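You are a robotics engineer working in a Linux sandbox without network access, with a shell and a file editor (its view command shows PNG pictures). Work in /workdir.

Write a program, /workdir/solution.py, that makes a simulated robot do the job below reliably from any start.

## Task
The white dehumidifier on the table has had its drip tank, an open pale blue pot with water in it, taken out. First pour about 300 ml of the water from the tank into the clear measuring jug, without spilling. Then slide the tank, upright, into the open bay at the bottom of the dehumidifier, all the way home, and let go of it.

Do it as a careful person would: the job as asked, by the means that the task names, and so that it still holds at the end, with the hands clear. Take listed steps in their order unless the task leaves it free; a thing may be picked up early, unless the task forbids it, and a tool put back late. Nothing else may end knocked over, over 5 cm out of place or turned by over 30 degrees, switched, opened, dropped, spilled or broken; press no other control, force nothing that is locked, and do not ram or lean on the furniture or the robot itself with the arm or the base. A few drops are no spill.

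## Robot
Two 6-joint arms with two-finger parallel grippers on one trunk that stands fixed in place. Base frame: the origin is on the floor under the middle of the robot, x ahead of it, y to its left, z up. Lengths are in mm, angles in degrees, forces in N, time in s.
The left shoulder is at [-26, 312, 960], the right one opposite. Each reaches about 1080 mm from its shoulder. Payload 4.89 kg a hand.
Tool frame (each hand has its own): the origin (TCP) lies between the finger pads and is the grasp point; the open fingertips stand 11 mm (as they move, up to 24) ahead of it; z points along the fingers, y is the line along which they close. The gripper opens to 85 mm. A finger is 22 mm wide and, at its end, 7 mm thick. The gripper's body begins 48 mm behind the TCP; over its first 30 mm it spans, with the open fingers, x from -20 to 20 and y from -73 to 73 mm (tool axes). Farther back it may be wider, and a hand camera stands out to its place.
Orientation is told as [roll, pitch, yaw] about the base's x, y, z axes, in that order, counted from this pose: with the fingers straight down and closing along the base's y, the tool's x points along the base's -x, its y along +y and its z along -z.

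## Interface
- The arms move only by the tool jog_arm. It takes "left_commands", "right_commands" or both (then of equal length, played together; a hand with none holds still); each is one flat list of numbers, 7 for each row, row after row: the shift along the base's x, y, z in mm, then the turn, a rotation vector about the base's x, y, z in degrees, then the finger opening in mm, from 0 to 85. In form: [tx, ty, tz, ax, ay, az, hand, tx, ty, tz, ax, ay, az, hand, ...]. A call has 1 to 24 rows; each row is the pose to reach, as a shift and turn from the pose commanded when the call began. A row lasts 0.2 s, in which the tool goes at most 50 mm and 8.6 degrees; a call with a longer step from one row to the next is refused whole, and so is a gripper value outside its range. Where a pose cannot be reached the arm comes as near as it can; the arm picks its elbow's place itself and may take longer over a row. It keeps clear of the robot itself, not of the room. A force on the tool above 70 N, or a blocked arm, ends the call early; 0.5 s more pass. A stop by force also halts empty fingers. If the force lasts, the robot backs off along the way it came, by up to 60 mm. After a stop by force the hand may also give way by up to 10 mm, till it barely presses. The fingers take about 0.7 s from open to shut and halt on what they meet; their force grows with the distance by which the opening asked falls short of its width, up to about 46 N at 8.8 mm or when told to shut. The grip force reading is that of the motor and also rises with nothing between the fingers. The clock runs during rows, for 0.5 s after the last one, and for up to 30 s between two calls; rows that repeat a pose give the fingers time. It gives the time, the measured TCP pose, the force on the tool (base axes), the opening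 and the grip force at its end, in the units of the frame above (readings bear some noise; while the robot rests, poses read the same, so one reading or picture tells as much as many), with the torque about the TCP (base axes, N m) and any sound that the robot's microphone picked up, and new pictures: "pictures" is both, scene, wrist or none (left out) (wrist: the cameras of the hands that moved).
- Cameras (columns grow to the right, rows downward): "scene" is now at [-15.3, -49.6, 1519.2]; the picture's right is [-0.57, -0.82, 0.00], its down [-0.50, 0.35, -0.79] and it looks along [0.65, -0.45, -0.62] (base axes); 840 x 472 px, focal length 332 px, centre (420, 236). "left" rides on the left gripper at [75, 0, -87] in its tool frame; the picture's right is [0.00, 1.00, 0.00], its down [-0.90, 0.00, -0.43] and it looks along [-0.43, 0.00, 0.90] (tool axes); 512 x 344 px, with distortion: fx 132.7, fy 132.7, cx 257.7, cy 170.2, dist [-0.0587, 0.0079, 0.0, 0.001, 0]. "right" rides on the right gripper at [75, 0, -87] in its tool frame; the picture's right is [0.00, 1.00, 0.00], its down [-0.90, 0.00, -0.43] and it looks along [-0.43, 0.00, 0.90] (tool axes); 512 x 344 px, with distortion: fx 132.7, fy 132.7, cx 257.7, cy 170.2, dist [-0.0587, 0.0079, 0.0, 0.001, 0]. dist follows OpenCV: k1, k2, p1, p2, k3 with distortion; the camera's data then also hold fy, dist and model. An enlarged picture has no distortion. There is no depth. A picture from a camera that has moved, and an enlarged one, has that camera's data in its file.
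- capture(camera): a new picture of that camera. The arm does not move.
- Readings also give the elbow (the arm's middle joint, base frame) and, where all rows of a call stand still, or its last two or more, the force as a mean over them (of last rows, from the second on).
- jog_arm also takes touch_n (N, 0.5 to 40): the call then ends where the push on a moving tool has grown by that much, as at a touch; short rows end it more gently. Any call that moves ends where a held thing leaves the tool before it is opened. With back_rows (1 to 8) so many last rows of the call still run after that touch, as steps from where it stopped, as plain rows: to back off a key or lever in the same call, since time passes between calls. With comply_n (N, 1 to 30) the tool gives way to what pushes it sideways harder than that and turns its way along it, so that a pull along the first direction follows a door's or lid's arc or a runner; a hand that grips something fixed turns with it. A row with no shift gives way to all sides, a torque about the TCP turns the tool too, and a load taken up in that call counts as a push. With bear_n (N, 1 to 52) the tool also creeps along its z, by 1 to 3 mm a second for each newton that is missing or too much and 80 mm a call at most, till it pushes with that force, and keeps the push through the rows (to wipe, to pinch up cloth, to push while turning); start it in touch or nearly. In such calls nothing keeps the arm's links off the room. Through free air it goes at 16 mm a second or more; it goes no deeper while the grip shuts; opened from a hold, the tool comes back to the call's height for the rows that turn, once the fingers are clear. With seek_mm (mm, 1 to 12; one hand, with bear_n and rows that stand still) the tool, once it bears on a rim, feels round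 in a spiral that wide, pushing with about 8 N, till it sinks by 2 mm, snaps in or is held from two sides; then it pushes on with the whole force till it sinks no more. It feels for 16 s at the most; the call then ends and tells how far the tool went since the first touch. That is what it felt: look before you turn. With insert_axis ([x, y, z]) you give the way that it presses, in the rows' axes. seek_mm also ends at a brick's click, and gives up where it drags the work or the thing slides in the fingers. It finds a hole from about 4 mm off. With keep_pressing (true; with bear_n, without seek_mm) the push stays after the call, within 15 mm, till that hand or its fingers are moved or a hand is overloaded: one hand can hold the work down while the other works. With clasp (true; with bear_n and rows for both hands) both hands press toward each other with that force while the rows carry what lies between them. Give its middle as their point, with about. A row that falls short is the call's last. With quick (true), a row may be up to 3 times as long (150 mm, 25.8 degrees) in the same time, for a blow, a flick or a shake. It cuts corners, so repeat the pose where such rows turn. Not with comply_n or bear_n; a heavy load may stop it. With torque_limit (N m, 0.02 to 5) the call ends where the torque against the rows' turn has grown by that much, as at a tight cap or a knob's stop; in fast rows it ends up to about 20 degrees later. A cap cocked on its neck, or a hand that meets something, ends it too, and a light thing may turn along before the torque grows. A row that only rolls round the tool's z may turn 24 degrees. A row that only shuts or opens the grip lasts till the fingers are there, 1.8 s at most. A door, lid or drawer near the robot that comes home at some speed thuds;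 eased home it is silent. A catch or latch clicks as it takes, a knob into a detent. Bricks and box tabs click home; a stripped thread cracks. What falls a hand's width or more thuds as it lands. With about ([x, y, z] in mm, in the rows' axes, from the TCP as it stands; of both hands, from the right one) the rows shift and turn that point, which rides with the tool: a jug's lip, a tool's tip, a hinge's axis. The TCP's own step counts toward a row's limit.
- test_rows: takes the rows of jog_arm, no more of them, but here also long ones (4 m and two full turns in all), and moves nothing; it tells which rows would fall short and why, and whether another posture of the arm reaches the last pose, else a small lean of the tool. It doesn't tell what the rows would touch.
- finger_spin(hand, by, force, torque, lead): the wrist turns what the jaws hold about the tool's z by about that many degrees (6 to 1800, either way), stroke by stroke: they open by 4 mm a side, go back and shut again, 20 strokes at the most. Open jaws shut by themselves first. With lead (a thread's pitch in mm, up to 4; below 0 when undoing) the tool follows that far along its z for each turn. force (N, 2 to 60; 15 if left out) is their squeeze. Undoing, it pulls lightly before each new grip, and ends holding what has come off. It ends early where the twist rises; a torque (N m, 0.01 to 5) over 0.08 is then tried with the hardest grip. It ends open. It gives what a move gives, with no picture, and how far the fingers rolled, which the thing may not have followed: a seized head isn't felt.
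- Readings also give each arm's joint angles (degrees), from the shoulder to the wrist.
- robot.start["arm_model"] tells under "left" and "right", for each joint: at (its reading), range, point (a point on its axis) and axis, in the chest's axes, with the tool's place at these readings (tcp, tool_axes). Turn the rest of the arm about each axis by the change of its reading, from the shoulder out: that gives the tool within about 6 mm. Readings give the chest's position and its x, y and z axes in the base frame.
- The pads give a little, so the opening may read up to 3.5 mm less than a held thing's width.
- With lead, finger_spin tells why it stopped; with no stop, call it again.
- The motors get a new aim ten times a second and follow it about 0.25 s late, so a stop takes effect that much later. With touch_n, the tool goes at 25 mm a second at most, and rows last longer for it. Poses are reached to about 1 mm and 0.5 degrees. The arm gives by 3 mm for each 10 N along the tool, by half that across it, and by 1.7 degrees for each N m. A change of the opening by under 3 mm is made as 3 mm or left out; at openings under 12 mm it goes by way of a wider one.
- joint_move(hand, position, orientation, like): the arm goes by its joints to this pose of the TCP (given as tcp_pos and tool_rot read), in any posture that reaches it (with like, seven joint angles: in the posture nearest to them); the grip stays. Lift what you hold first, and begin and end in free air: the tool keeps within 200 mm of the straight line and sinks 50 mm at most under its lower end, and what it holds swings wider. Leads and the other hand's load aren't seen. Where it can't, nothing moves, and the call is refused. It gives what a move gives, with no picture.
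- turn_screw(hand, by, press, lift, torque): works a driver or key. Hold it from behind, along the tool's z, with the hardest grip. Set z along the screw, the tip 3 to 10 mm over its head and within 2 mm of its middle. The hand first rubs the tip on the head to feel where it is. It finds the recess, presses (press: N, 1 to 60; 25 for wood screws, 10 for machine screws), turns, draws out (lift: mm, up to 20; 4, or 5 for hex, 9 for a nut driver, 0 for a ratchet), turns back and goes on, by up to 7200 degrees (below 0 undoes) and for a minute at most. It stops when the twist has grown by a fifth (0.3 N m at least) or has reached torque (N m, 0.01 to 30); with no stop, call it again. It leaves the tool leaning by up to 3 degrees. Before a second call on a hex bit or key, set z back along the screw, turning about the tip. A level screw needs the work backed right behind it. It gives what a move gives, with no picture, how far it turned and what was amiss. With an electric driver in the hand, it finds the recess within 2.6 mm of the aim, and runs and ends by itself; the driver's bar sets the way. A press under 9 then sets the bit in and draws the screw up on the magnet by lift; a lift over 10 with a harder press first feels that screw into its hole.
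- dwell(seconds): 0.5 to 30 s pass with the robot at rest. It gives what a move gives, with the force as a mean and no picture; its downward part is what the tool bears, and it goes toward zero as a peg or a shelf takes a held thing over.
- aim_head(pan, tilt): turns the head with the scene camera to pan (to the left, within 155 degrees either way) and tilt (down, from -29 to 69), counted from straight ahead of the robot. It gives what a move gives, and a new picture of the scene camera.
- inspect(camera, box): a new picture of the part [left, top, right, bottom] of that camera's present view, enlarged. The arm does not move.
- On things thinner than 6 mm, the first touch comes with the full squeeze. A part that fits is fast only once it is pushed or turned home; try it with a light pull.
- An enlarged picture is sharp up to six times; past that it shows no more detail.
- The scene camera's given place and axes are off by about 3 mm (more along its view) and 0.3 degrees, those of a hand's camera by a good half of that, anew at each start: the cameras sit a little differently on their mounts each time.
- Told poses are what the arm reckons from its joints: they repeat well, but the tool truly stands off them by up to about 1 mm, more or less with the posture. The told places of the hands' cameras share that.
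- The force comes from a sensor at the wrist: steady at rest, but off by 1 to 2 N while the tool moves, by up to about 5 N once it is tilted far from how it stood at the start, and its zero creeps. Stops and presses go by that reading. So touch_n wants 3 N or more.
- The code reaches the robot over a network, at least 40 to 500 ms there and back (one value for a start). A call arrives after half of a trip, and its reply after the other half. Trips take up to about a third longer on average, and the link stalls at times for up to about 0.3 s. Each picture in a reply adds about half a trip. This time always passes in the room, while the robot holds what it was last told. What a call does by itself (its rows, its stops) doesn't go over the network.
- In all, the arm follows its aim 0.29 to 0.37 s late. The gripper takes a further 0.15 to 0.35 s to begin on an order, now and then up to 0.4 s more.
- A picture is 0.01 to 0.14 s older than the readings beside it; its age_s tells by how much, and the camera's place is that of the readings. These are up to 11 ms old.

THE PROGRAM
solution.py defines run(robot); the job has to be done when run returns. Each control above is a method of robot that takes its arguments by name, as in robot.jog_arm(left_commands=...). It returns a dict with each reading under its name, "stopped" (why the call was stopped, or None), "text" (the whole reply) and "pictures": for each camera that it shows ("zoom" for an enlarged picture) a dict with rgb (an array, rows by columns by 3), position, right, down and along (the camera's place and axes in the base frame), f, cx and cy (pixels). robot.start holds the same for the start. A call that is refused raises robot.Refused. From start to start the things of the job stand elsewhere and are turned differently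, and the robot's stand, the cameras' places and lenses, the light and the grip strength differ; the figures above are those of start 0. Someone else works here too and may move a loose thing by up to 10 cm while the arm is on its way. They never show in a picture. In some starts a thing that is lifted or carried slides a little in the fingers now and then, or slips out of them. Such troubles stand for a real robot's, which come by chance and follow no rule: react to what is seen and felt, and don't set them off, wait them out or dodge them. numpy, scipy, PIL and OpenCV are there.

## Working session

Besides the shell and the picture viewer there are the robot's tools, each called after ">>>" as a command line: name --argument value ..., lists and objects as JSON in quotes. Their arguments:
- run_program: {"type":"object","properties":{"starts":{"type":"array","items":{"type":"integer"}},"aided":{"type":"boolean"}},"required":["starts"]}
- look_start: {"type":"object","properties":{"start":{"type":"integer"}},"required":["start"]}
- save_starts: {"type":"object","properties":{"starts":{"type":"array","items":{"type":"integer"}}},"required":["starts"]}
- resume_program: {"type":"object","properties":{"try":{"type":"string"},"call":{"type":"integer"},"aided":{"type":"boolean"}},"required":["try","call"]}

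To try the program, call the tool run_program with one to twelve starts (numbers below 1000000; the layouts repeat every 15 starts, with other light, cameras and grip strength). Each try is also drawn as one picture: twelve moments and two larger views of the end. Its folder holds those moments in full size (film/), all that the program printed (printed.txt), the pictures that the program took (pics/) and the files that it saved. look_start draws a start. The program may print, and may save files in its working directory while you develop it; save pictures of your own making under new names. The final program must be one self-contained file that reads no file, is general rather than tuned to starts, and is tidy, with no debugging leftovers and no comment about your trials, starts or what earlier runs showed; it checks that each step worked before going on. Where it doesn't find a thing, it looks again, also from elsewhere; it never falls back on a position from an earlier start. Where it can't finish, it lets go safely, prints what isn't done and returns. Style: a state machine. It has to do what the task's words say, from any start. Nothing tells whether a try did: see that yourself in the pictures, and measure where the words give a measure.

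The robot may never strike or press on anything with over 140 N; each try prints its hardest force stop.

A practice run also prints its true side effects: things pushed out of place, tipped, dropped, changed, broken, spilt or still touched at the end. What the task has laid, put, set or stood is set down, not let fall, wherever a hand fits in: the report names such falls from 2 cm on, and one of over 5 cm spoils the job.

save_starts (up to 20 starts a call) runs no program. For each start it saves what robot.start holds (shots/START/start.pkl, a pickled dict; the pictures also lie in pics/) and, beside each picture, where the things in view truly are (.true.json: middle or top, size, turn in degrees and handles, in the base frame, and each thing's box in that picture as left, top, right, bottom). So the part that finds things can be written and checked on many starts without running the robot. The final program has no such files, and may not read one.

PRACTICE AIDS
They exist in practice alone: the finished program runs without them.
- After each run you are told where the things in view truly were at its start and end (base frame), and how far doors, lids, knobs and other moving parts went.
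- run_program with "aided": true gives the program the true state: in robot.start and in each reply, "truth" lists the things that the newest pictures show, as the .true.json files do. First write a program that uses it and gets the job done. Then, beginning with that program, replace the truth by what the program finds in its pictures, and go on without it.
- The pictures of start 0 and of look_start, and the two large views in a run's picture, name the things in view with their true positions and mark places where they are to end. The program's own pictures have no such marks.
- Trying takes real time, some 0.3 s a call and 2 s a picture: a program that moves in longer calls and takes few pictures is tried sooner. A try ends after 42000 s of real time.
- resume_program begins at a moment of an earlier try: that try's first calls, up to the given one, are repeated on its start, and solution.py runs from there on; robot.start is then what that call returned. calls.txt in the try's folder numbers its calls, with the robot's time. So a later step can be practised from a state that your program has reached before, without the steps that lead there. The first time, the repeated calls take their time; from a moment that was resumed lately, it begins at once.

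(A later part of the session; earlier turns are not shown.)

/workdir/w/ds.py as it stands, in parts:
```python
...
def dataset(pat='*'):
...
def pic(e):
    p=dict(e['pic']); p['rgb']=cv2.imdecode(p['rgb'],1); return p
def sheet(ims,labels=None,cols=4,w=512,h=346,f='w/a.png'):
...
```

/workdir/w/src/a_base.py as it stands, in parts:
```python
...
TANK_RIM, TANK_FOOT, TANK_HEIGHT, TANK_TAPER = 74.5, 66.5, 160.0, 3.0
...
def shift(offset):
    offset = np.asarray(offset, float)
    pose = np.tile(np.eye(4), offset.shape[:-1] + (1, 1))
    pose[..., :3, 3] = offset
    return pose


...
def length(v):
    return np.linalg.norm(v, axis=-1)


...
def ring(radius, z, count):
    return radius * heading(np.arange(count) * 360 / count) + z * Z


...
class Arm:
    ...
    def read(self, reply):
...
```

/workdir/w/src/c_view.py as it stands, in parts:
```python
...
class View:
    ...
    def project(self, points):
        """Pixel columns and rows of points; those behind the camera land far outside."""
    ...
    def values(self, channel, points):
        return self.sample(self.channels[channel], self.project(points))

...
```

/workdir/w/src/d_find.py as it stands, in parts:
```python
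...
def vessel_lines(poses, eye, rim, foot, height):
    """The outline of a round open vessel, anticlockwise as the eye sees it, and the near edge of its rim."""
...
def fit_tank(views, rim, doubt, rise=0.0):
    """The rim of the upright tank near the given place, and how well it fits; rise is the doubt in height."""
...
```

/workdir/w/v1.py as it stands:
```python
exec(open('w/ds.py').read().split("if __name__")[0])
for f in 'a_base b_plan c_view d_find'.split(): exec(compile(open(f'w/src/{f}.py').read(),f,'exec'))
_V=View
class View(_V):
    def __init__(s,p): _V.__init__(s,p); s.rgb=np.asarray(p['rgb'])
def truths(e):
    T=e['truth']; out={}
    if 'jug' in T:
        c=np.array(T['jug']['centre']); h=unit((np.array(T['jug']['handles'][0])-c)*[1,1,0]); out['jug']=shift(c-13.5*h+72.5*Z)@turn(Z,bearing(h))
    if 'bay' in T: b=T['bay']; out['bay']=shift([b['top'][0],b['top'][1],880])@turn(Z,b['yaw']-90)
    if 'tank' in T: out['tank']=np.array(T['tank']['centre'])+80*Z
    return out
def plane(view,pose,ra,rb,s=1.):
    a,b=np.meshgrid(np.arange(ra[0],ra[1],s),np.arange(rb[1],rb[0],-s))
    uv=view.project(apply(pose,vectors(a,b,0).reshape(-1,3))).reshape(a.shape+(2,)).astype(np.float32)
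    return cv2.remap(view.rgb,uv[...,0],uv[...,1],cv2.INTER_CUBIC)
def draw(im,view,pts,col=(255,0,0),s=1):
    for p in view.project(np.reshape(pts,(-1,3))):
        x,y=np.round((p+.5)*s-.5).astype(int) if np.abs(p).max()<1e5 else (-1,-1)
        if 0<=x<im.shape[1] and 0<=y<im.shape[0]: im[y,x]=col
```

>>> run_program --starts '[6,106,107,120,121,124,126,127,131,134]' --aided true

```text
start 6: the program ran to its end; ended at 325 s after 135 calls; force stops 0; side effects: none; picture: runs/022_start6/film.png
truly, at the start (base frame, mm): dehumidifier tank middle [695.0, -377.0, 960.0], turned 8.0 degrees; measuring jug middle [297.0, -668.0, 952.0], turned 132.0 degrees; dehumidifier bay top [930.0, -272.0, 910.0], turned -45.0 degrees
truly, at the end (base frame, mm): dehumidifier tank middle [941.0, -259.0, 990.0], turned -174.0 degrees; measuring jug middle [297.0, -668.0, 952.0], turned 132.0 degrees; dehumidifier fan middle [817.0, -286.0, 1270.0], turned to -0.0 degrees (shut 0.0, open 360.0); dehumidifier dial middle [926.0, -403.0, 1245.0], turned to 0.0 degrees (shut 0.0, open 120.0); dehumidifier middle [955.0, -247.0, 1130.0], turned -45.0 degrees
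truly, parts that move: dehumidifier fan turns from 0 (shut) to 360 (open) degrees: -0 at the start, -0 to -0 on the way, -0 at the end; dehumidifier dial turns from 0 (shut) to 120 (open) degrees: 0 at the start, 0 to 0 on the way, 0 at the end; laundry scale tare button slides from 0 (shut) to 2 (open) mm: -0 at the start, -0 to -0 on the way, -0 at the end; stain spray trigger turns from 0 (shut) to 20 (open) degrees: -0 at the start, -0 to -0 on the way, -0 at the end; iron heat dial turns from 0 (shut) to 270 (open) degrees: 0 at the start, 0 to 0 on the way, 0 at the end
c41 t77 measure sj.4/.4 fh1.34 w536 p0 lag0.0
c60 t129 measure sj.39/.39 fh4.45 w536 p0 lag0.0
c79 t178 measure sj.39/.39 fh16.53 w536 p0 lag0.0
c97 t227 measure sj.39/.39 w236 p300 lag0.0
c129 t308 enter_bay fh1.43 at [ 66.5  -1.4 190. ] err [-0.8  0.4  2. ]
The jug holds about 300 ml.
The tank is home in the bay.

start 106: the program ran to its end; ended at 324 s after 133 calls; force stops 0; side effects: none; picture: runs/022_start106/film.png
truly, at the start (base frame, mm): dehumidifier tank middle [760.0, -368.0, 960.0], turned 51.0 degrees; measuring jug middle [404.0, -634.0, 952.0], turned 131.0 degrees; dehumidifier bay top [1071.0, -201.0, 910.0], turned -45.0 degrees
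truly, at the end (base frame, mm): dehumidifier tank middle [1082.0, -191.0, 990.0], turned 92.0 degrees; measuring jug middle [404.0, -634.0, 952.0], turned 131.0 degrees; dehumidifier fan middle [958.0, -215.0, 1270.0], turned to 0.0 degrees (shut 0.0, open 360.0); dehumidifier dial middle [1067.0, -333.0, 1245.0], turned to 0.0 degrees (shut 0.0, open 120.0); dehumidifier middle [1096.0, -176.0, 1130.0], turned -45.0 degrees
truly, parts that move: dehumidifier fan turns from 0 (shut) to 360 (open) degrees: -0 at the start, -0 to -0 on the way, 0 at the end; dehumidifier dial turns from 0 (shut) to 120 (open) degrees: 0 at the start, 0 to 0 on the way, 0 at the end; laundry scale tare button slides from 0 (shut) to 2 (open) mm: -0 at the start, -0 to -0 on the way, -0 at the end
c41 t78 measure sj.42/.42 fh.12 w411 p0 lag0.0
c60 t134 measure sj.41/.41 fh1.02 w411 p0 lag0.0
c79 t187 measure sj.43/.43 fh12.37 w411 p0 lag0.0
c97 t241 measure sj.44/.44 w111 p300 lag0.0
c127 t307 enter_bay fh-0.66 at [ 67.2  -2.1 190. ] err [-0.8  2.2  1.5]
The jug holds about 300 ml.
The tank is home in the bay.

start 107: the program ran to its end; ended at 353 s after 149 calls; force stops 0; side effects: none; picture: runs/022_start107/film.png
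truly, at the start (base frame, mm): dehumidifier tank middle [895.0, -360.0, 960.0], turned 34.0 degrees; measuring jug middle [535.0, -477.0, 952.0], turned -31.0 degrees; dehumidifier bay top [1071.0, -130.0, 910.0], turned -45.0 degrees; driver charger middle [-2518.0, 2262.0, 936.0], turned 45.0 degrees
truly, at the end (base frame, mm): dehumidifier tank middle [1084.0, -121.0, 990.0], turned 38.0 degrees; measuring jug middle [535.0, -477.0, 952.0], turned -31.0 degrees; driver charger middle [-2518.0, 2262.0, 936.0], turned 45.0 degrees; dehumidifier dial middle [1067.0, -262.0, 1245.0], turned to 0.0 degrees (shut 0.0, open 120.0); dehumidifier fan middle [958.0, -145.0, 1270.0], turned to -0.0 degrees (shut 0.0, open 360.0); dehumidifier middle [1096.0, -106.0, 1130.0], turned -45.0 degrees; lint roller middle [778.0, -551.0, 906.0], turned -45.0 degrees
truly, parts that move: dehumidifier fan turns from 0 (shut) to 360 (open) degrees: -0 at the start, -0 to -0 on the way, -0 at the end; dehumidifier dial turns from 0 (shut) to 120 (open) degrees: 0 at the start, 0 to 0 on the way, 0 at the end; stain spray trigger turns from 0 (shut) to 20 (open) degrees: -0 at the start, -0 to -0 on the way, -0 at the end; laundry scale tare button slides from 0 (shut) to 2 (open) mm: -0 at the start, -0 to -0 on the way, -0 at the end; iron heat dial turns from 0 (shut) to 270 (open) degrees: 0 at the start, 0 to 0 on the way, 0 at the end
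c41 t82 measure sj.47/.47 fh5.55 w548 p0 lag0.0
c60 t134 measure sj.48/.48 fh10.1 w548 p0 lag0.0
c79 t183 measure sj.5/.5 fh15. w548 p0 lag0.0
c97 t233 measure sj.51/.51 w248 p300 lag0.0
pick: the tank has slid 48 mm in the fingers
c143 t336 enter_bay fh10.3 at [ 65.1  14.1 190. ] err [  4.  -12.6   1.9]
The jug holds about 300 ml.
The tank is home in the bay.

start 120: the program ran to its end; ended at 351 s after 137 calls; force stops 0; side effects: none; picture: runs/022_start120/film.png
truly, at the start (base frame, mm): dehumidifier tank middle [977.0, -317.0, 960.0], turned -38.0 degrees; measuring jug middle [490.0, -458.0, 952.0], turned 89.0 degrees; dehumidifier bay top [1071.0, -131.0, 910.0], turned -45.0 degrees
truly, at the end (base frame, mm): dehumidifier tank middle [1081.0, -118.0, 990.0], turned -92.0 degrees; measuring jug middle [490.0, -458.0, 952.0], turned 89.0 degrees; dehumidifier dial middle [1067.0, -262.0, 1245.0], turned to 0.0 degrees (shut 0.0, open 120.0); dehumidifier fan middle [958.0, -145.0, 1270.0], turned to 0.0 degrees (shut 0.0, open 360.0); dehumidifier middle [1096.0, -106.0, 1130.0], turned -45.0 degrees; lint roller middle [778.0, -552.0, 906.0], turned -45.0 degrees
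truly, parts that move: dehumidifier fan turns from 0 (shut) to 360 (open) degrees: -0 at the start, -0 to -0 on the way, 0 at the end; dehumidifier dial turns from 0 (shut) to 120 (open) degrees: 0 at the start, 0 to 0 on the way, 0 at the end; laundry scale tare button slides from 0 (shut) to 2 (open) mm: -0 at the start, -0 to -0 on the way, -0 at the end; stain spray trigger turns from 0 (shut) to 20 (open) degrees: -0 at the start, -0 to -0 on the way, -0 at the end
c42 t86 measure sj.44/.44 fh4.5 w463 p0 lag0.0
c61 t143 measure sj.45/.45 fh14.99 w463 p0 lag0.0
c80 t197 measure sj.45/.45 fh15.25 w463 p0 lag0.0
c98 t252 measure sj.45/.45 w163 p300 lag0.0
c131 t334 enter_bay fh-5.92 at [ 64.3   9.2 190. ] err [  2.5 -13.2  -0.9]
The jug holds about 300 ml.
The tank is home in the bay.

start 121: the program ran to its end; ended at 414 s after 185 calls; force stops 0; side effects: none; picture: runs/022_start121/film.png
truly, at the start (base frame, mm): dehumidifier tank middle [760.0, -368.0, 960.0], turned 51.0 degrees; measuring jug middle [403.0, -634.0, 952.0], turned 131.0 degrees; dehumidifier bay top [1071.0, -202.0, 910.0], turned -45.0 degrees
truly, at the end (base frame, mm): dehumidifier tank middle [1082.0, -191.0, 990.0], turned 69.0 degrees; measuring jug middle [403.0, -634.0, 952.0], turned 131.0 degrees; dehumidifier fan middle [958.0, -216.0, 1270.0], turned to -0.0 degrees (shut 0.0, open 360.0); dehumidifier dial middle [1067.0, -333.0, 1245.0], turned to 0.0 degrees (shut 0.0, open 120.0); dehumidifier middle [1096.0, -177.0, 1130.0], turned -45.0 degrees; lint roller middle [778.0, -622.0, 906.0], turned -45.0 degrees
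truly, parts that move: dehumidifier fan turns from 0 (shut) to 360 (open) degrees: -0 at the start, -0 to -0 on the way, -0 at the end; dehumidifier dial turns from 0 (shut) to 120 (open) degrees: 0 at the start, 0 to 0 on the way, 0 at the end; laundry scale tare button slides from 0 (shut) to 2 (open) mm: -0 at the start, -0 to -0 on the way, -0 at the end
c41 t76 measure sj.41/.41 fh2.57 w545 p0 lag0.0
c60 t130 measure sj.43/.43 fh15.41 w545 p0 lag0.0
c79 t182 measure sj.43/.43 fh22.44 w545 p0 lag0.0
measure: the tank has slid 22 mm in the fingers
pick: the tank has slid 67 mm in the fingers
pick: the tank has slid 45 mm in the fingers
c131 t278 measure sj.4/.4 fh.8 w545 p0 lag0.0
c149 t331 measure sj.4/.4 w245 p300 lag0.0
c179 t396 enter_bay fh-1.02 at [ 64.3  -0.7 190. ] err [-0.8  0.2 -1.5]
The jug holds about 300 ml.
The tank is home in the bay.

start 124: the program ran to its end; ended at 441 s after 192 calls; force stops 0; side effects: none; picture: runs/022_start124/film.png
truly, at the start (base frame, mm): dehumidifier tank middle [801.0, -499.0, 960.0], turned 172.0 degrees; measuring jug middle [260.0, -650.0, 952.0], turned -116.0 degrees; dehumidifier bay top [930.0, -272.0, 910.0], turned -45.0 degrees
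truly, at the end (base frame, mm): dehumidifier tank middle [943.0, -261.0, 990.0], turned 135.0 degrees; measuring jug middle [260.0, -650.0, 952.0], turned -116.0 degrees; dehumidifier fan middle [817.0, -286.0, 1270.0], turned to -0.0 degrees (shut 0.0, open 360.0); dehumidifier dial middle [926.0, -403.0, 1245.0], turned to 0.0 degrees (shut 0.0, open 120.0); dehumidifier middle [955.0, -247.0, 1130.0], turned -45.0 degrees
truly, parts that move: dehumidifier fan turns from 0 (shut) to 360 (open) degrees: -0 at the start, -0 to -0 on the way, -0 at the end; dehumidifier dial turns from 0 (shut) to 120 (open) degrees: 0 at the start, 0 to 0 on the way, 0 at the end; laundry scale tare button slides from 0 (shut) to 2 (open) mm: -0 at the start, -0 to -0 on the way, -0 at the end
c41 t76 measure sj.4/.4 fh.41 w376 p0 lag0.0
c60 t127 measure sj.41/.41 fh12.22 w376 p0 lag0.0
c79 t176 measure sj.43/.43 fh22.09 w376 p0 lag0.0
measure: the tank has slid 22 mm in the fingers
pick: the tank has slid 26 mm in the fingers
c118 t255 measure sj.34/.34 fh.71 w376 p0 lag0.0
c136 t309 measure sj.37/.37 w76 p300 lag0.0
.. c158 enter_bay t=358.0 {} stopped in row 5 (right hand): the held thing left the tool; the commanded pose is now the
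c158 t358 enter_bay at [274.4  65.1 160. ] err [-24.5  -4.    0.8]
enter_bay: the right arm was stopped: stopped in row 5 (right hand): the held thing left the tool; the commanded pose is now the measured one
c186 t424 enter_bay fh-6.21 at [ 58.7   4.9 190. ] err [ 8.4 -5.   0.9]
The jug holds about 300 ml.
The tank is home in the bay.

start 126: the program ran to its end; ended at 578 s after 248 calls; force stops 1, the hardest at 70 N; side effects: none; picture: runs/022_start126/film.png
truly, at the start (base frame, mm): dehumidifier tank middle [695.0, -377.0, 960.0], turned 8.0 degrees; measuring jug middle [297.0, -668.0, 952.0], turned 132.0 degrees; dehumidifier bay top [930.0, -272.0, 910.0], turned -45.0 degrees
truly, at the end (base frame, mm): dehumidifier tank middle [941.0, -261.0, 990.0], turned -67.0 degrees; measuring jug middle [297.0, -668.0, 952.0], turned 132.0 degrees; dehumidifier fan middle [817.0, -286.0, 1270.0], turned to -0.0 degrees (shut 0.0, open 360.0); dehumidifier dial middle [926.0, -403.0, 1245.0], turned to 0.0 degrees (shut 0.0, open 120.0); dehumidifier middle [955.0, -247.0, 1130.0], turned -45.0 degrees
truly, parts that move: dehumidifier fan turns from 0 (shut) to 360 (open) degrees: -0 at the start, -0 to -0 on the way, -0 at the end; dehumidifier dial turns from 0 (shut) to 120 (open) degrees: 0 at the start, 0 to 0 on the way, 0 at the end; laundry scale tare button slides from 0 (shut) to 2 (open) mm: -0 at the start, -0 to -0 on the way, -0 at the end; iron heat dial turns from 0 (shut) to 270 (open) degrees: 0 at the start, 0 to 0 on the way, 0 at the end
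12 t487 enter_bay fh4.86 at [ 63.6   7.1 197. ] err [172.6 -96.9 -36. ]
enter_bay: the tank met something on its way into the bay
.. c213 put_down t=488.4 {'stops so far': '1, the hardest at 70 N'} 
.. c214 put_down t=492.3 {'stops so far': '1, the hardest at 70 N'} 
.. c215 put_down t=496.5 {'stops so far': '1, the hardest at 70 N'} 
.. c216 put_down t=501.4 {'stops so far': '1, the hardest at 70 N'} 
.. c217 put_down t=504.2 {'stops so far': '1, the hardest at 70 N'} stopped in row 10 (right hand): the force on the tool changed by as much as was asked; the
.. c218 put_down t=505.8 {'stops so far': '1, the hardest at 70 N'} 
.. c219 put_down t=508.7 {'stops so far': '1, the hardest at 70 N'} 
.. c220 find_bay t=511.7 {'stops so far': '1, the hardest at 70 N'} 
.. c222 find_bay t=513.7 {'stops so far': '1, the hardest at 70 N'} 
.. c224 find_tank t=517.1 {'stops so far': '1, the hardest at 70 N'} 
.. c226 pick t=522.1 {'stops so far': '1, the hardest at 70 N'} 
.. c227 pick t=523.2 {'stops so far': '1, the hardest at 70 N'} 
.. c229 pick t=524.9 {'stops so far': '1, the hardest at 70 N'} 
.. c230 pick t=528.9 {'stops so far': '1, the hardest at 70 N'} 
.. c231 pick t=530.9 {'stops so far': '1, the hardest at 70 N'} 
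.. c232 pick t=533.0 {'stops so far': '1, the hardest at 70 N'} 
.. c234 enter_bay t=539.9 {'stops so far': '1, the hardest at 70 N'} 
.. c236 enter_bay t=541.9 {'stops so far': '1, the hardest at 70 N'} 
.. c237 enter_bay t=547.9 {'stops so far': '1, the hardest at 70 N'} 
.. c238 enter_bay t=550.2 {'stops so far': '1, the hardest at 70 N'} stopped in row 7 (right hand): the force on the tool changed by as much as was asked; the 
.. c239 enter_bay t=551.8 {'stops so far': '1, the hardest at 70 N'} 
.. c240 enter_bay t=552.9 {'stops so far': '1, the hardest at 70 N'} 
.. c241 enter_bay t=554.7 {'stops so far': '1, the hardest at 70 N'} 
.. c242 enter_bay t=560.2 {'stops so far': '1, the hardest at 70 N'} 
c242 t560 enter_bay fh-1.51 at [ 55.9  -2.1 190. ] err [ 3.7  0.1 -4.4]
.. c243 push t=562.2 {'stops so far': '1, the hardest at 70 N'} 
.. c244 push t=566.9 {'stops so far': '1, the hardest at 70 N'} 
.. c245 push t=573.0 {'stops so far': '1, the hardest at 70 N'} stopped in row 23 (right hand): the force on the tool changed by as much as was asked; the
.. c246 push t=575.5 {'stops so far': '1, the hardest at 70 N'} 
.. c247 find_tank t=577.6 {'stops so far': '1, the hardest at 70 N'} 
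The jug holds about 300 ml.
The tank is home in the bay.

start 127: the program ran to its end; ended at 517 s after 253 calls; force stops 0; side effects: spilled 10 ml or g; something was spilt; picture: runs/022_start127/film.png
truly, at the start (base frame, mm): dehumidifier tank middle [960.0, -390.0, 960.0], turned 160.0 degrees; measuring jug middle [444.0, -483.0, 952.0], turned 166.0 degrees; dehumidifier bay top [1071.0, -130.0, 910.0], turned -45.0 degrees
truly, at the end (base frame, mm): dehumidifier tank middle [1085.0, -121.0, 990.0], turned -146.0 degrees; measuring jug middle [444.0, -483.0, 952.0], turned 166.0 degrees; dehumidifier bay top [1071.0, -130.0, 910.0], turned -45.0 degrees; dehumidifier fan middle [958.0, -145.0, 1270.0], turned to 0.0 degrees (shut 0.0, open 360.0); dehumidifier dial middle [1067.0, -262.0, 1245.0], turned to 0.0 degrees (shut 0.0, open 120.0); dehumidifier middle [1096.0, -106.0, 1130.0], turned -45.0 degrees; lint roller middle [778.0, -551.0, 906.0], turned -45.0 degrees
truly, parts that move: dehumidifier fan turns from 0 (shut) to 360 (open) degrees: -0 at the start, -0 to -0 on the way, 0 at the end; dehumidifier dial turns from 0 (shut) to 120 (open) degrees: 0 at the start, 0 to 0 on the way, 0 at the end; stain spray trigger turns from 0 (shut) to 20 (open) degrees: -0 at the start, -0 to -0 on the way, -0 at the end; laundry scale tare button slides from 0 (shut) to 2 (open) mm: -0 at the start, -0 to -0 on the way, -0 at the end; iron heat dial turns from 0 (shut) to 270 (open) degrees: 0 at the start, 0 to 0 on the way, 0 at the end
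pick: the tank has slid 18 mm in the fingers
c59 t108 measure sj.4/.4 fh2.89 w506 p0 lag0.0
c78 t157 measure sj.41/.4 fh9.44 w506 p0 lag0.0
c97 t203 measure sj.42/.42 fh20.52 w506 p0 lag0.0
measure: the tank has slid 21 mm in the fingers
.. c113 pick t=236.1 {} stopped in row 6 (right hand): the held thing left the tool; the commanded pose is now the
pick: the right arm was stopped: stopped in row 6 (right hand): the held thing left the tool; the commanded pose is now the measured one
c143 t288 measure sj.4/.4 fh9.96 w506 p0 lag0.0
c161 t336 measure sj.41/.41 w206 p300 lag0.0
.. c184 enter_bay t=383.6 {} stopped in row 8 (right hand): the held thing left the tool; the commanded pose is now the
c184 t384 enter_bay at [296.3  91.2 160. ] err [-38.1  18.4  -0.6]
enter_bay: the right arm was stopped: stopped in row 8 (right hand): the held thing left the tool; the commanded pose is now the measured one
.. c202 enter_bay t=410.9 {} stopped in row 1 (right hand): the held thing left the tool; the commanded pose is now the
c202 t411 enter_bay at [298.4 101.8 160. ] err [-3.3 -9.4 -0.4]
enter_bay: the right arm was stopped: stopped in row 1 (right hand): the held thing left the tool; the commanded pose is now the measured one
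.. c218 pick t=436.4 {} stopped in row 6 (right hand): the held thing left the tool; the commanded pose is now the
pick: the right arm was stopped: stopped in row 6 (right hand): the held thing left the tool; the commanded pose is now the measured one
c247 t500 enter_bay fh3.27 at [ 64.3   2.1 190. ] err [-0.4 -0.6 -0.6]
The jug holds about 300 ml.
The tank is home in the bay.

start 131: the program ran to its end; ended at 359 s after 135 calls; force stops 0; side effects: none; picture: runs/022_start131/film.png
truly, at the start (base frame, mm): dehumidifier tank middle [884.0, 510.0, 960.0], turned 14.0 degrees; measuring jug middle [721.0, 170.0, 952.0], turned 111.0 degrees; dehumidifier bay top [850.0, 865.0, 910.0], turned 0.0 degrees
truly, at the end (base frame, mm): dehumidifier tank middle [850.0, 880.0, 990.0], turned -36.0 degrees; measuring jug middle [721.0, 170.0, 952.0], turned 111.0 degrees; dehumidifier fan middle [780.0, 775.0, 1270.0], turned to -0.0 degrees (shut 0.0, open 360.0); dehumidifier dial middle [940.0, 769.0, 1245.0], turned to 0.0 degrees (shut 0.0, open 120.0); dehumidifier middle [850.0, 900.0, 1130.0], turned 0.0 degrees
truly, parts that move: dehumidifier fan turns from 0 (shut) to 360 (open) degrees: -0 at the start, -0 to -0 on the way, -0 at the end; dehumidifier dial turns from 0 (shut) to 120 (open) degrees: 0 at the start, 0 to 0 on the way, 0 at the end; stain spray trigger turns from 0 (shut) to 20 (open) degrees: -0 at the start, -0 to -0 on the way, -0 at the end; laundry scale tare button slides from 0 (shut) to 2 (open) mm: -0 at the start, -0 to -0 on the way, -0 at the end
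c41 t80 measure sj.45/.45 fh1.34 w402 p0 lag0.0
c60 t141 measure sj.44/.44 fh1.64 w402 p0 lag0.0
c79 t198 measure sj.43/.43 fh1.95 w402 p0 lag0.0
c97 t256 measure sj.44/.44 w102 p300 lag0.0
c129 t341 enter_bay fh-3.49 at [ 73.  -0. 190.] err [1.1 1.1 1.4]
The jug holds about 300 ml.
The tank is home in the bay.

start 134: the program ran to its end; ended at 314 s after 136 calls; force stops 0; side effects: none; picture: runs/022_start134/film.png
truly, at the start (base frame, mm): dehumidifier tank middle [825.0, -457.0, 960.0], turned -90.0 degrees; measuring jug middle [388.0, -512.0, 952.0], turned -141.0 degrees; dehumidifier bay top [930.0, -272.0, 910.0], turned -45.0 degrees; driver charger middle [-2659.0, 2121.0, 936.0], turned 45.0 degrees
truly, at the end (base frame, mm): dehumidifier tank middle [939.0, -259.0, 990.0], turned -116.0 degrees; measuring jug middle [388.0, -512.0, 952.0], turned -141.0 degrees; driver charger middle [-2659.0, 2121.0, 936.0], turned 45.0 degrees; dehumidifier fan middle [817.0, -286.0, 1270.0], turned to -0.0 degrees (shut 0.0, open 360.0); dehumidifier dial middle [926.0, -404.0, 1245.0], turned to 0.0 degrees (shut 0.0, open 120.0); dehumidifier middle [955.0, -247.0, 1130.0], turned -45.0 degrees
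truly, parts that move: dehumidifier fan turns from 0 (shut) to 360 (open) degrees: -0 at the start, -0 to -0 on the way, -0 at the end; dehumidifier dial turns from 0 (shut) to 120 (open) degrees: 0 at the start, 0 to 0 on the way, 0 at the end; laundry scale tare button slides from 0 (shut) to 2 (open) mm: -0 at the start, -0 to -0 on the way, -0 at the end
c41 t72 measure sj.36/.36 fh5.53 w537 p0 lag0.0
c60 t122 measure sj.37/.37 fh5.44 w537 p0 lag0.0
c79 t170 measure sj.37/.37 fh5.41 w537 p0 lag0.0
c97 t217 measure sj.37/.37 w237 p300 lag0.0
c130 t298 enter_bay fh5.52 at [ 68.6  -3.5 190. ] err [1.2 2.9 0.3]
The jug holds about 300 ml.
The tank is home in the bay.
```

```bash
cd /workdir; for d in runs/022_*; do mv $d/data.pkl data/022_${d##*start}.pkl; done; echo == 126; grep -v "^[0-9]" runs/022_start126/log.txt | cut -c1-130 | head -70; grep -E "^(20[0-9]|21[0-4]) " runs/022_start126/log.txt | cut -c1-150; grep -m3 "c212" runs/022_start126/printed.txt
```

```text
== 126
c7 t11 survey st. st.72 ft.76 sc.65 sc.65
c11 t20 find_bay fc.6 err [-1.3  1.6  1.2] 0.1
c17 t30 find_jug sj.65/.35 sj.65/.65 err [ 3.7 -0.2  1.7]
c19 t34 find_tank pt.65 at [240.4 -91.9 160. ] err [-1.5  1.6  1.2]
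~~ c27 pick t=52.5 [ 0.5 -0.6 -0.8] tilt 0 0 op 40.0
c34 t65 pick ft.5 fh4.25 fh4.52 w461 p0 lag0.0 lean0
c41 t86 measure sj.39/.39 fh3.69 w461 p0 lag0.0
~~ c51 pour t=121.7 [ 1.9 -3.6 -7.8] tilt 1 0 op 2.8
c52 t122 pour fh4.36 fh12.22 tilt74.1
~~ c56 measure t=136.9 [  0.1  -3.2 -11.4] tilt 1 0 op 2.8
c60 t142 measure sj.38/.38 fh14.1 w461 p0 lag0.0
~~ c61 pour t=148.9 [  1.2  -3.7 -17.5] tilt 1 1 op 2.8
~~ c69 pour t=172.0 [  1.2  -3.5 -21.6] tilt 25 25 op 2.8
c71 t176 pour fh23.8 fh26.37 tilt74.1
~~ c72 measure t=181.9 [  0.   -3.4 -28.6] tilt 1 0 op 2.8
c79 t196 measure sj.41/.41 fh33.1 w461 p0 lag0.0
c86 t217 regrip
c88 t219 find_tank pt.65 at [240.4 -94.8 160. ] err [1.7 4.7 1.2]
~~ c93 pick t=229.2 [-1.  -1.8 -1.3] tilt 0 0 op 40.0
~~ c94 pick t=231.1 [ 0.7  3.  -1.1] tilt 0 0 op 4.8
~~ c95 pick t=233.3 [ -0.    2.  -60.6] tilt 0 0 op 5.6
c95 t233 pick ft.57 w461 p0 lag0.0 lean0
c102 t244 put_down at [237.6 -90.5 160. ] err [ 3.4 -2.6  1.2]
c106 t249 find_bay fc.61 err [-0.6 -0.2  1.3] 0.4
c112 t260 find_jug sj.61/.33 sj.59/.59 err [ 1.1 -2.5  1.8]
c114 t264 find_tank pt.65 at [237.6 -90.5 160. ] err [3.5 3.1 1.3]
~~ c119 pick t=273.4 [-1.3 -1.8  0.1] tilt 0 0 op 40.0
~~ c121 pick t=277.3 [ -0.8  -0.1 -71.3] tilt 0 0 op 0.0
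c121 t277 pick ft.6 w461 p0 lag0.0 lean0
c124 t282 put_down at [237.6 -89.1 160. ] err [ 0.8 -0.1  1.3]
c128 t287 find_bay fc.62 err [-2.6  3.   0.6] -0.7
c134 t298 find_jug sj.59/.35 sj.59/.59 err [ 4.5 -0.7  1.1]
c136 t302 find_tank pt.65 at [237.6 -89.1 160. ] err [-1.9  3.6  0.6]
~~ c141 pick t=311.8 [-0.6 -1.4  0.4] tilt 0 0 op 40.0
~~ c143 pick t=315.9 [  0.7   1.5 -17.8] tilt 1 1 op 5.3
c144 t316 pick ft.52 fh19.69 w461 p0 lag0.0 lean0
c149 t329 regrip
c151 t332 find_tank pt.66 at [234.8 -87.7 160. ] err [-2.2  0.4  0.6]
~~ c156 pick t=341.6 [-0.4 -0.7 -1.1] tilt 0 0 op 40.0
~~ c157 pick t=343.3 [ 2.3  3.9 -0.6] tilt 0 1 op 2.8
c159 t346 pick ft.53 fh3.18 w461 p0 lag0.0 lean0
c166 t368 measure sj.39/.39 fh4.01 w461 p0 lag0.0
~~ c167 pour t=376.5 [ 1.3  3.4 -8.3] tilt 0 0 op 2.8
~~ c170 pour t=387.7 [  1.2   3.6 -12.6] tilt 52 53 op 2.8
c177 t403 pour fh15.79 fh16.77 tilt74.1
~~ c179 measure t=413.1 [  0.2   2.7 -24.7] tilt 2 0 op 2.8
c184 t423 measure sj.39/.39 w161 p300 lag0.0
~~ c187 put_down t=431.7 [ -0.8   2.6 -29.4] tilt 2 0 op 2.8
c194 t447 put_down at [231.9 -84.9 160. ] err [ 1.7 -2.8  0.6]
c198 t453 find_bay fc.65 err [-4.1  1.4  1. ] -0.5
c200 t456 find_tank pt.67 at [231.9 -84.9 160. ] err [-2.9  0.1  1. ]
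~~ c205 pick t=468.2 [-6.4  1.4 -0.9] tilt 0 0 op 40.0
~~ c206 pick t=469.9 [-0.1  0.7  0.2] tilt 1 1 op 7.3
c208 t472 pick ft.52 fh4.58 w161 p300 lag0.0 lean28
~~ c211 enter_bay t=481.0 [ 0.1  7.4 -3.8] tilt 2 1 op 6.4
c212 t487 enter_bay fh4.86 at [ 63.6   7.1 197. ] err [172.6 -96.9 -36. ]
~~ c218 put_down t=505.8 [ 1.8 10.8 -6.2] tilt 0 0 op 40.0
c219 t509 put_down at [236.2 -79.2 160. ] err [  0.7 -12.2   1. ]
c223 t514 find_bay fc.6 err [-3.3 -2.8 -4.4] 0.2
c225 t517 find_tank pt.73 at [236.2 -79.2 160. ] err [-0.1 -3.1 -4.4]
~~ c230 pick t=528.9 [-1.3  0.6  5. ] tilt 0 0 op 40.0
~~ c231 pick t=530.9 [ 0.7 -3.7  6. ] tilt 1 1 op 7.3
c233 t533 pick ft.7 fh-1.25 w161 p300 lag0.0 lean28
~~ c237 enter_bay t=547.9 [-1.4  2.2 11.1] tilt 6 0 op 6.7
~~ c240 enter_bay t=552.9 [-0.9  1.   4.8] tilt 2 1 op 16.0
c242 t560 enter_bay fh-1.51 at [ 55.9  -2.1 190. ] err [ 3.7  0.1 -4.4]
c246 t576 push at [-15.6   0.  190. ] err [-1.7 -2.8 -4.4]
c248 t578 find_tank pt.51 at [-15.6   0.  190. ] err [-7.9 -3.9 -4.4]
200 find_tank capture t=None real=0.9 None None
201 pick jog_arm t=461.3 real=5.1 None [0.1, 0.2, 0.0]
202 pick jog_arm t=462.5 real=1.2 None [0.1, 0.1, -0.1]
203 pick inspect t=None real=0.7 None None
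204 pick jog_arm t=464.2 real=1.4 None [0.4, 0.3, 0.1]
205 pick jog_arm t=468.2 real=4.2 None [0.3, -0.1, 0.5]
206 pick jog_arm t=469.9 real=2.3 None [0.6, 0.2, 0.0]
207 pick jog_arm t=472.1 real=3.5 None [0.3, 0.0, -5.8]
208 pick capture t=None real=0.9 None None
209 enter_bay jog_arm t=479.0 real=9.2 None [-0.2, -0.3, -7.4]
210 enter_bay capture t=None real=0.8 None None
211 enter_bay jog_arm t=481.0 real=2.6 None [-0.3, -0.4, -7.2]
212 enter_bay jog_arm t=487.0 real=10.8 stopped in row 13 (right hand): the force on the t [-0.2, -1.4, -7.3]
213 put_down dwell t=488.4 real=2.7 None [0.0, -0.7, -7.3]
214 put_down jog_arm t=492.3 real=7.1 None [0.2, -0.5, -7.5]
.. c212 enter_bay t=487.0 {'stops so far': '1, the hardest at 70 N'} stopped in row 13 (right hand): the force on the tool changed by as much as was asked; the
c212 t487 enter_bay fh4.86 at [ 63.6   7.1 197. ] err [172.6 -96.9 -36. ]
```

```bash
cd /workdir; echo == 127; grep -v "^[0-9]" runs/022_start127/log.txt | grep -v "find_\|put_down at\|regrip at" | cut -c1-110; grep -E "^(11[1-4]|18[0-5]|19[89]|20[0-3]|21[6-9]) " runs/022_start127/log.txt | cut -c1-150
```

```text
== 127
c7 t9 survey st.3 st.68 ft.64 sc.63 sc.65
~~ c27 pick t=45.8 [-1.3  1.7  1.1] tilt 0 0 op 40.0
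~~ c29 pick t=49.6 [  0.1   3.5 -14.4] tilt 1 1 op 4.7
c30 t50 pick ft.69 fh17.81 w400 p0 lag0.0 lean0
c35 t61 regrip
~~ c45 pick t=77.7 [-1.3  1.1  1.3] tilt 0 0 op 40.0
~~ c46 pick t=79.2 [ 0.7 -2.5  1.5] tilt 0 0 op 4.7
c52 t90 pick ft.68 fh1.92 fh2.26 w506 p0 lag0.0 lean0
c59 t108 measure sj.4/.4 fh2.89 w506 p0 lag0.0
~~ c67 pour t=131.8 [ 2.  -5.6 -0.7] tilt 50 51 op 3.2
~~ c68 pour t=135.9 [ 1.6 -4.9 -5.7] tilt 26 26 op 2.9
c70 t139 pour fh3.87 fh8.8 tilt72.2
c78 t157 measure sj.41/.4 fh9.44 w506 p0 lag0.0
~~ c88 pour t=185.7 [  1.4  -5.2 -14.4] tilt 1 0 op 2.9
c89 t186 pour fh8.38 fh18.71 tilt72.2
~~ c91 measure t=194.4 [  0.4  -2.7 -18.9] tilt 1 0 op 2.9
c97 t203 measure sj.42/.42 fh20.52 w506 p0 lag0.0
c104 t222 regrip
~~ c111 pick t=232.6 [-0.9  1.9  1.3] tilt 0 0 op 40.0
~~ c113 pick t=236.1 [-11.1   6.  -70.2] tilt 0 0 op 0.0
c113 t236 pick ft.67 w506 p0 lag0.0 lean0
~~ c133 pick t=267.0 [-2.3  2.1 -0.6] tilt 0 0 op 40.0
~~ c134 pick t=268.5 [ 0.7  5.  -0.9] tilt 0 0 op 3.2
~~ c135 pick t=270.4 [ 0.6  5.  -6. ] tilt 1 1 op 2.9
c136 t270 pick ft.64 fh8.56 w506 p0 lag0.0 lean0
c143 t288 measure sj.4/.4 fh9.96 w506 p0 lag0.0
~~ c144 pour t=295.6 [  1.4   4.1 -13.2] tilt 1 0 op 2.9
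~~ c145 pour t=299.0 [  1.4   2.1 -17.8] tilt 2 0 op 2.9
c154 t319 pour fh20.36 fh21.26 tilt72.2
~~ c156 measure t=327.5 [  0.8   4.2 -21.3] tilt 1 0 op 2.9
c161 t336 measure sj.41/.41 w206 p300 lag0.0
~~ c165 put_down t=349.5 [  0.6   2.7 -26. ] tilt 1 0 op 2.9
~~ c180 pick t=375.2 [ 0.  -1.5  0. ] tilt 0 0 op 40.0
c183 t378 pick ft.74 fh3.22 w206 p300 lag0.0 lean28
~~ c184 enter_bay t=383.6 [ 61.   20.8 -71.1] tilt 0 0 op 0.0
c184 t384 enter_bay at [296.3  91.2 160. ] err [-38.1  18.4  -0.6]
~~ c198 pick t=404.6 [-1.2 -1.3  0.2] tilt 0 0 op 40.0
~~ c199 pick t=406.1 [ 2.6 -3.8  0.5] tilt 0 1 op 6.5
~~ c200 pick t=407.9 [ 12.4  -0.8 -72.4] tilt 0 1 op 6.8
c201 t408 pick ft.74 fh8.72 w206 p300 lag0.0 lean28
~~ c202 enter_bay t=410.9 [ 15.8   0.5 -70.3] tilt 0 0 op 0.0
c202 t411 enter_bay at [298.4 101.8 160. ] err [-3.3 -9.4 -0.4]
~~ c216 pick t=432.6 [-0.3 -1.9  1.3] tilt 0 0 op 40.0
~~ c218 pick t=436.4 [ 12.3  -0.9 -68.7] tilt 0 0 op 0.0
c218 t436 pick ft.74 w206 p300 lag0.0 lean28
~~ c232 pick t=457.4 [-0.8 -0.3  0.9] tilt 0 0 op 40.0
~~ c233 pick t=459.1 [ 3.  -1.7  0.9] tilt 0 1 op 6.8
c235 t461 pick ft.74 fh3.33 w206 p300 lag0.0 lean28
c247 t500 enter_bay fh3.27 at [ 64.3   2.1 190. ] err [-0.4 -0.6 -0.6]
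c251 t515 push at [-16.3   3.5 190. ] err [ 2.2 -3.  -0.6]
111 pick jog_arm t=232.6 real=4.3 None [-0.4, -0.1, 0.9]
112 pick jog_arm t=234.0 real=2.2 None [0.4, -1.1, 1.0]
113 pick jog_arm t=236.1 real=50.8 stopped in row 6 (right hand): the held thing left [-0.3, 0.1, 0.2]
114 put_down dwell t=237.1 real=47.6 None [-0.2, 0.1, 0.4]
180 pick jog_arm t=375.2 real=4.6 None [-1.1, 0.3, 1.0]
181 pick jog_arm t=376.6 real=2.4 None [-1.1, -0.1, 0.9]
182 pick jog_arm t=378.5 real=4.1 None [-0.9, 0.1, -5.5]
183 pick capture t=None real=1.2 None None
184 enter_bay jog_arm t=383.6 real=42.2 stopped in row 8 (right hand): the held thing left [-0.5, 0.5, 1.1]
185 put_down dwell t=384.7 real=35.3 None [-0.2, 0.8, 0.9]
198 pick jog_arm t=404.6 real=6.4 None [-1.1, 0.2, 1.4]
199 pick jog_arm t=406.1 real=2.9 None [-1.3, 1.2, 1.9]
200 pick jog_arm t=407.9 real=7.6 None [-1.0, 0.9, 1.0]
201 pick capture t=None real=3.9 None None
202 enter_bay jog_arm t=410.9 real=76.3 stopped in row 1 (right hand): the held thing left [-0.3, 0.1, 0.5]
203 put_down dwell t=412.0 real=3.8 None [-0.6, -0.1, 0.4]
216 pick jog_arm t=432.6 real=6.6 None [-0.3, 0.2, 0.9]
217 pick jog_arm t=434.1 real=3.6 None [-0.6, 1.1, 1.3]
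218 pick jog_arm t=436.4 real=23.6 stopped in row 6 (right hand): the held thing left [-0.6, 0.6, 0.8]
219 put_down dwell t=437.4 real=28.9 None [-0.6, 0.5, 0.9]
```

```bash
cd /workdir; cat > w/t.py <<'EOF'
exec(open('w/v1.py').read())
D=dataset('02[02]*')
for k,d in D.items():
    es=[e for e in d if e['tag']=='pick' and e['hold'] is None]
    for e in es[:1]+(es[-2:-1] if k=='022_126' else []):
        t=truths(e)['tank']; o=[]
        v=View(pic(e)); w=v.values('warm',(t+ring(69,-12,40))[None])[0]; w=w[w!=0]
        for TANK_WARMTH in -9,-.4,-.5,-.6:
            r,q=fit_tank([View(pic(e))],e['room'][0],8); o.append(f'{q:.2f} e{length((r-t)[:2]):.1f}')
        print(k,e['n'],np.round(100*np.percentile(w,[10,50,90])),round(100*np.percentile(v.channels['warm'],.5)),*o,sep='  ')
EOF
python3 w/t.py
```

```text
020_120  26  [-38. -34. -10.]  -44  0.73 e3.3  0.73 e3.3  0.73 e3.3  0.73 e3.3
020_121  26  [-46. -41. -21.]  -68  0.71 e2.1  0.70 e2.1  0.71 e2.1  0.71 e2.1
020_122  26  [-37. -33.  -7.]  -44  0.62 e4.5  0.62 e4.5  0.62 e4.5  0.62 e4.5
020_123  26  [-45. -40. -11.]  -50  0.75 e1.4  0.74 e1.4  0.75 e1.4  0.75 e1.4
020_124  26  [-39. -34.  -7.]  -46  0.77 e0.5  0.77 e0.3  0.77 e0.5  0.77 e0.4
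020_125  26  [-38. -34.  -5.]  -44  0.71 e3.7  0.71 e3.7  0.71 e3.7  0.71 e3.7
020_126  26  [-41. -38.  -5.]  -50  0.54 e5.7  0.54 e5.6  0.54 e5.6  0.54 e5.6
020_127  26  [-39. -33.  -6.]  -45  0.73 e2.2  0.73 e2.2  0.73 e2.2  0.73 e2.2
020_128  26  [-40. -34.  -7.]  -48  0.64 e2.5  0.64 e2.5  0.64 e2.5  0.64 e2.5
020_129  26  [-37. -35.  -8.]  -53  0.65 e1.4  0.65 e1.4  0.65 e1.4  0.65 e1.4
020_131  26  [-39. -34.  -6.]  -54  0.72 e2.6  0.72 e2.6  0.72 e2.6  0.72 e2.6
020_133  26  [-38. -34.  -5.]  -46  0.72 e3.1  0.72 e3.1  0.72 e3.1  0.72 e3.1
022_6  25  [-45. -41. -20.]  -51  0.61 e1.3  0.62 e1.3  0.61 e1.3  0.61 e1.3
022_106  25  [-48. -41. -21.]  -67  0.59 e0.2  0.60 e0.4  0.59 e0.2  0.59 e0.2
022_107  25  [-39. -36. -21.]  -50  0.72 e1.2  0.72 e1.2  0.72 e1.2  0.72 e1.2
022_120  26  [-41. -38. -13.]  -47  0.64 e4.0  0.64 e4.1  0.64 e4.0  0.64 e4.0
022_121  25  [-44. -40. -18.]  -68  0.62 e2.4  0.62 e2.4  0.62 e2.4  0.62 e2.4
022_124  25  [-41. -37. -23.]  -43  0.72 e0.9  0.72 e0.9  0.72 e0.9  0.72 e0.9
022_126  25  [-42. -38. -20.]  -49  0.50 e1.0  0.50 e1.0  0.50 e1.0  0.50 e1.0
022_126  203  [-40. -38.  -3.]  -42  0.52 e6.5  0.52 e6.5  0.52 e6.5  0.52 e6.5
022_127  25  [-42. -36. -14.]  -60  0.68 e2.0  0.69 e2.0  0.68 e2.0  0.68 e2.0
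022_131  25  [-40. -36. -14.]  -44  0.72 e4.1  0.72 e4.0  0.72 e4.1  0.72 e4.1
022_134  25  [-40. -35. -14.]  -47  0.62 e2.5  0.62 e1.7  0.62 e2.5  0.62 e2.5
```

```bash
cd /workdir; cat > w/t.py <<'EOF'
exec(open('w/v1.py').read())
ims=[];L=[]
for k,n in ('126',25),('126',203),('106',25),('134',25):
    e=[e for e in dataset('022_'+k)['022_'+k] if e['n']==n][0]
    v=View(pic(e)); t=truths(e)['tank']; im=v.rgb.copy(); r,q=fit_tank([v],e['room'][0],8); r2,q2=fit_tank([v],e['room'][0],8,5); print(r-t,q,r2-t,q2,v.eye-t)
    for r,c in (t,(0,255,0)),(r,(255,0,0)):
        for l in vessel_lines(shift(r[None]),v.eye,TANK_RIM,TANK_FOOT,TANK_HEIGHT):
            for p in v.project(l[0]): cv2.circle(im,tuple(int(x+.5) for x in np.clip(p,-99,9999)),1,c,-1)
    ims.append(im); L.append(k)
sheet(ims,L,cols=2,w=900,h=605)
EOF
python3 w/t.py
```

```text
[0.5 0.8 1.2] 0.5039347963916097 [ 0.2  1.1 -3.4] 0.6380520041172917 [  -7.  -106.7  127. ]
[-6.5  0.5  1. ] 0.5243928418897201 [-1.8  0.3 -3.6] 0.7078068119022992 [-67.3 -44.4 162.3]
[0.2 0.3 1.4] 0.600126075613727 [ 0.5  0.8 -0.2] 0.6123991831661281 [ -27.2 -104.8  126.6]
[-1.1  1.3  1.9] 0.6182623038413085 [-0.8  1.1 -2.5] 0.7402613330658724 [-109.4   -8.4  127. ]
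```

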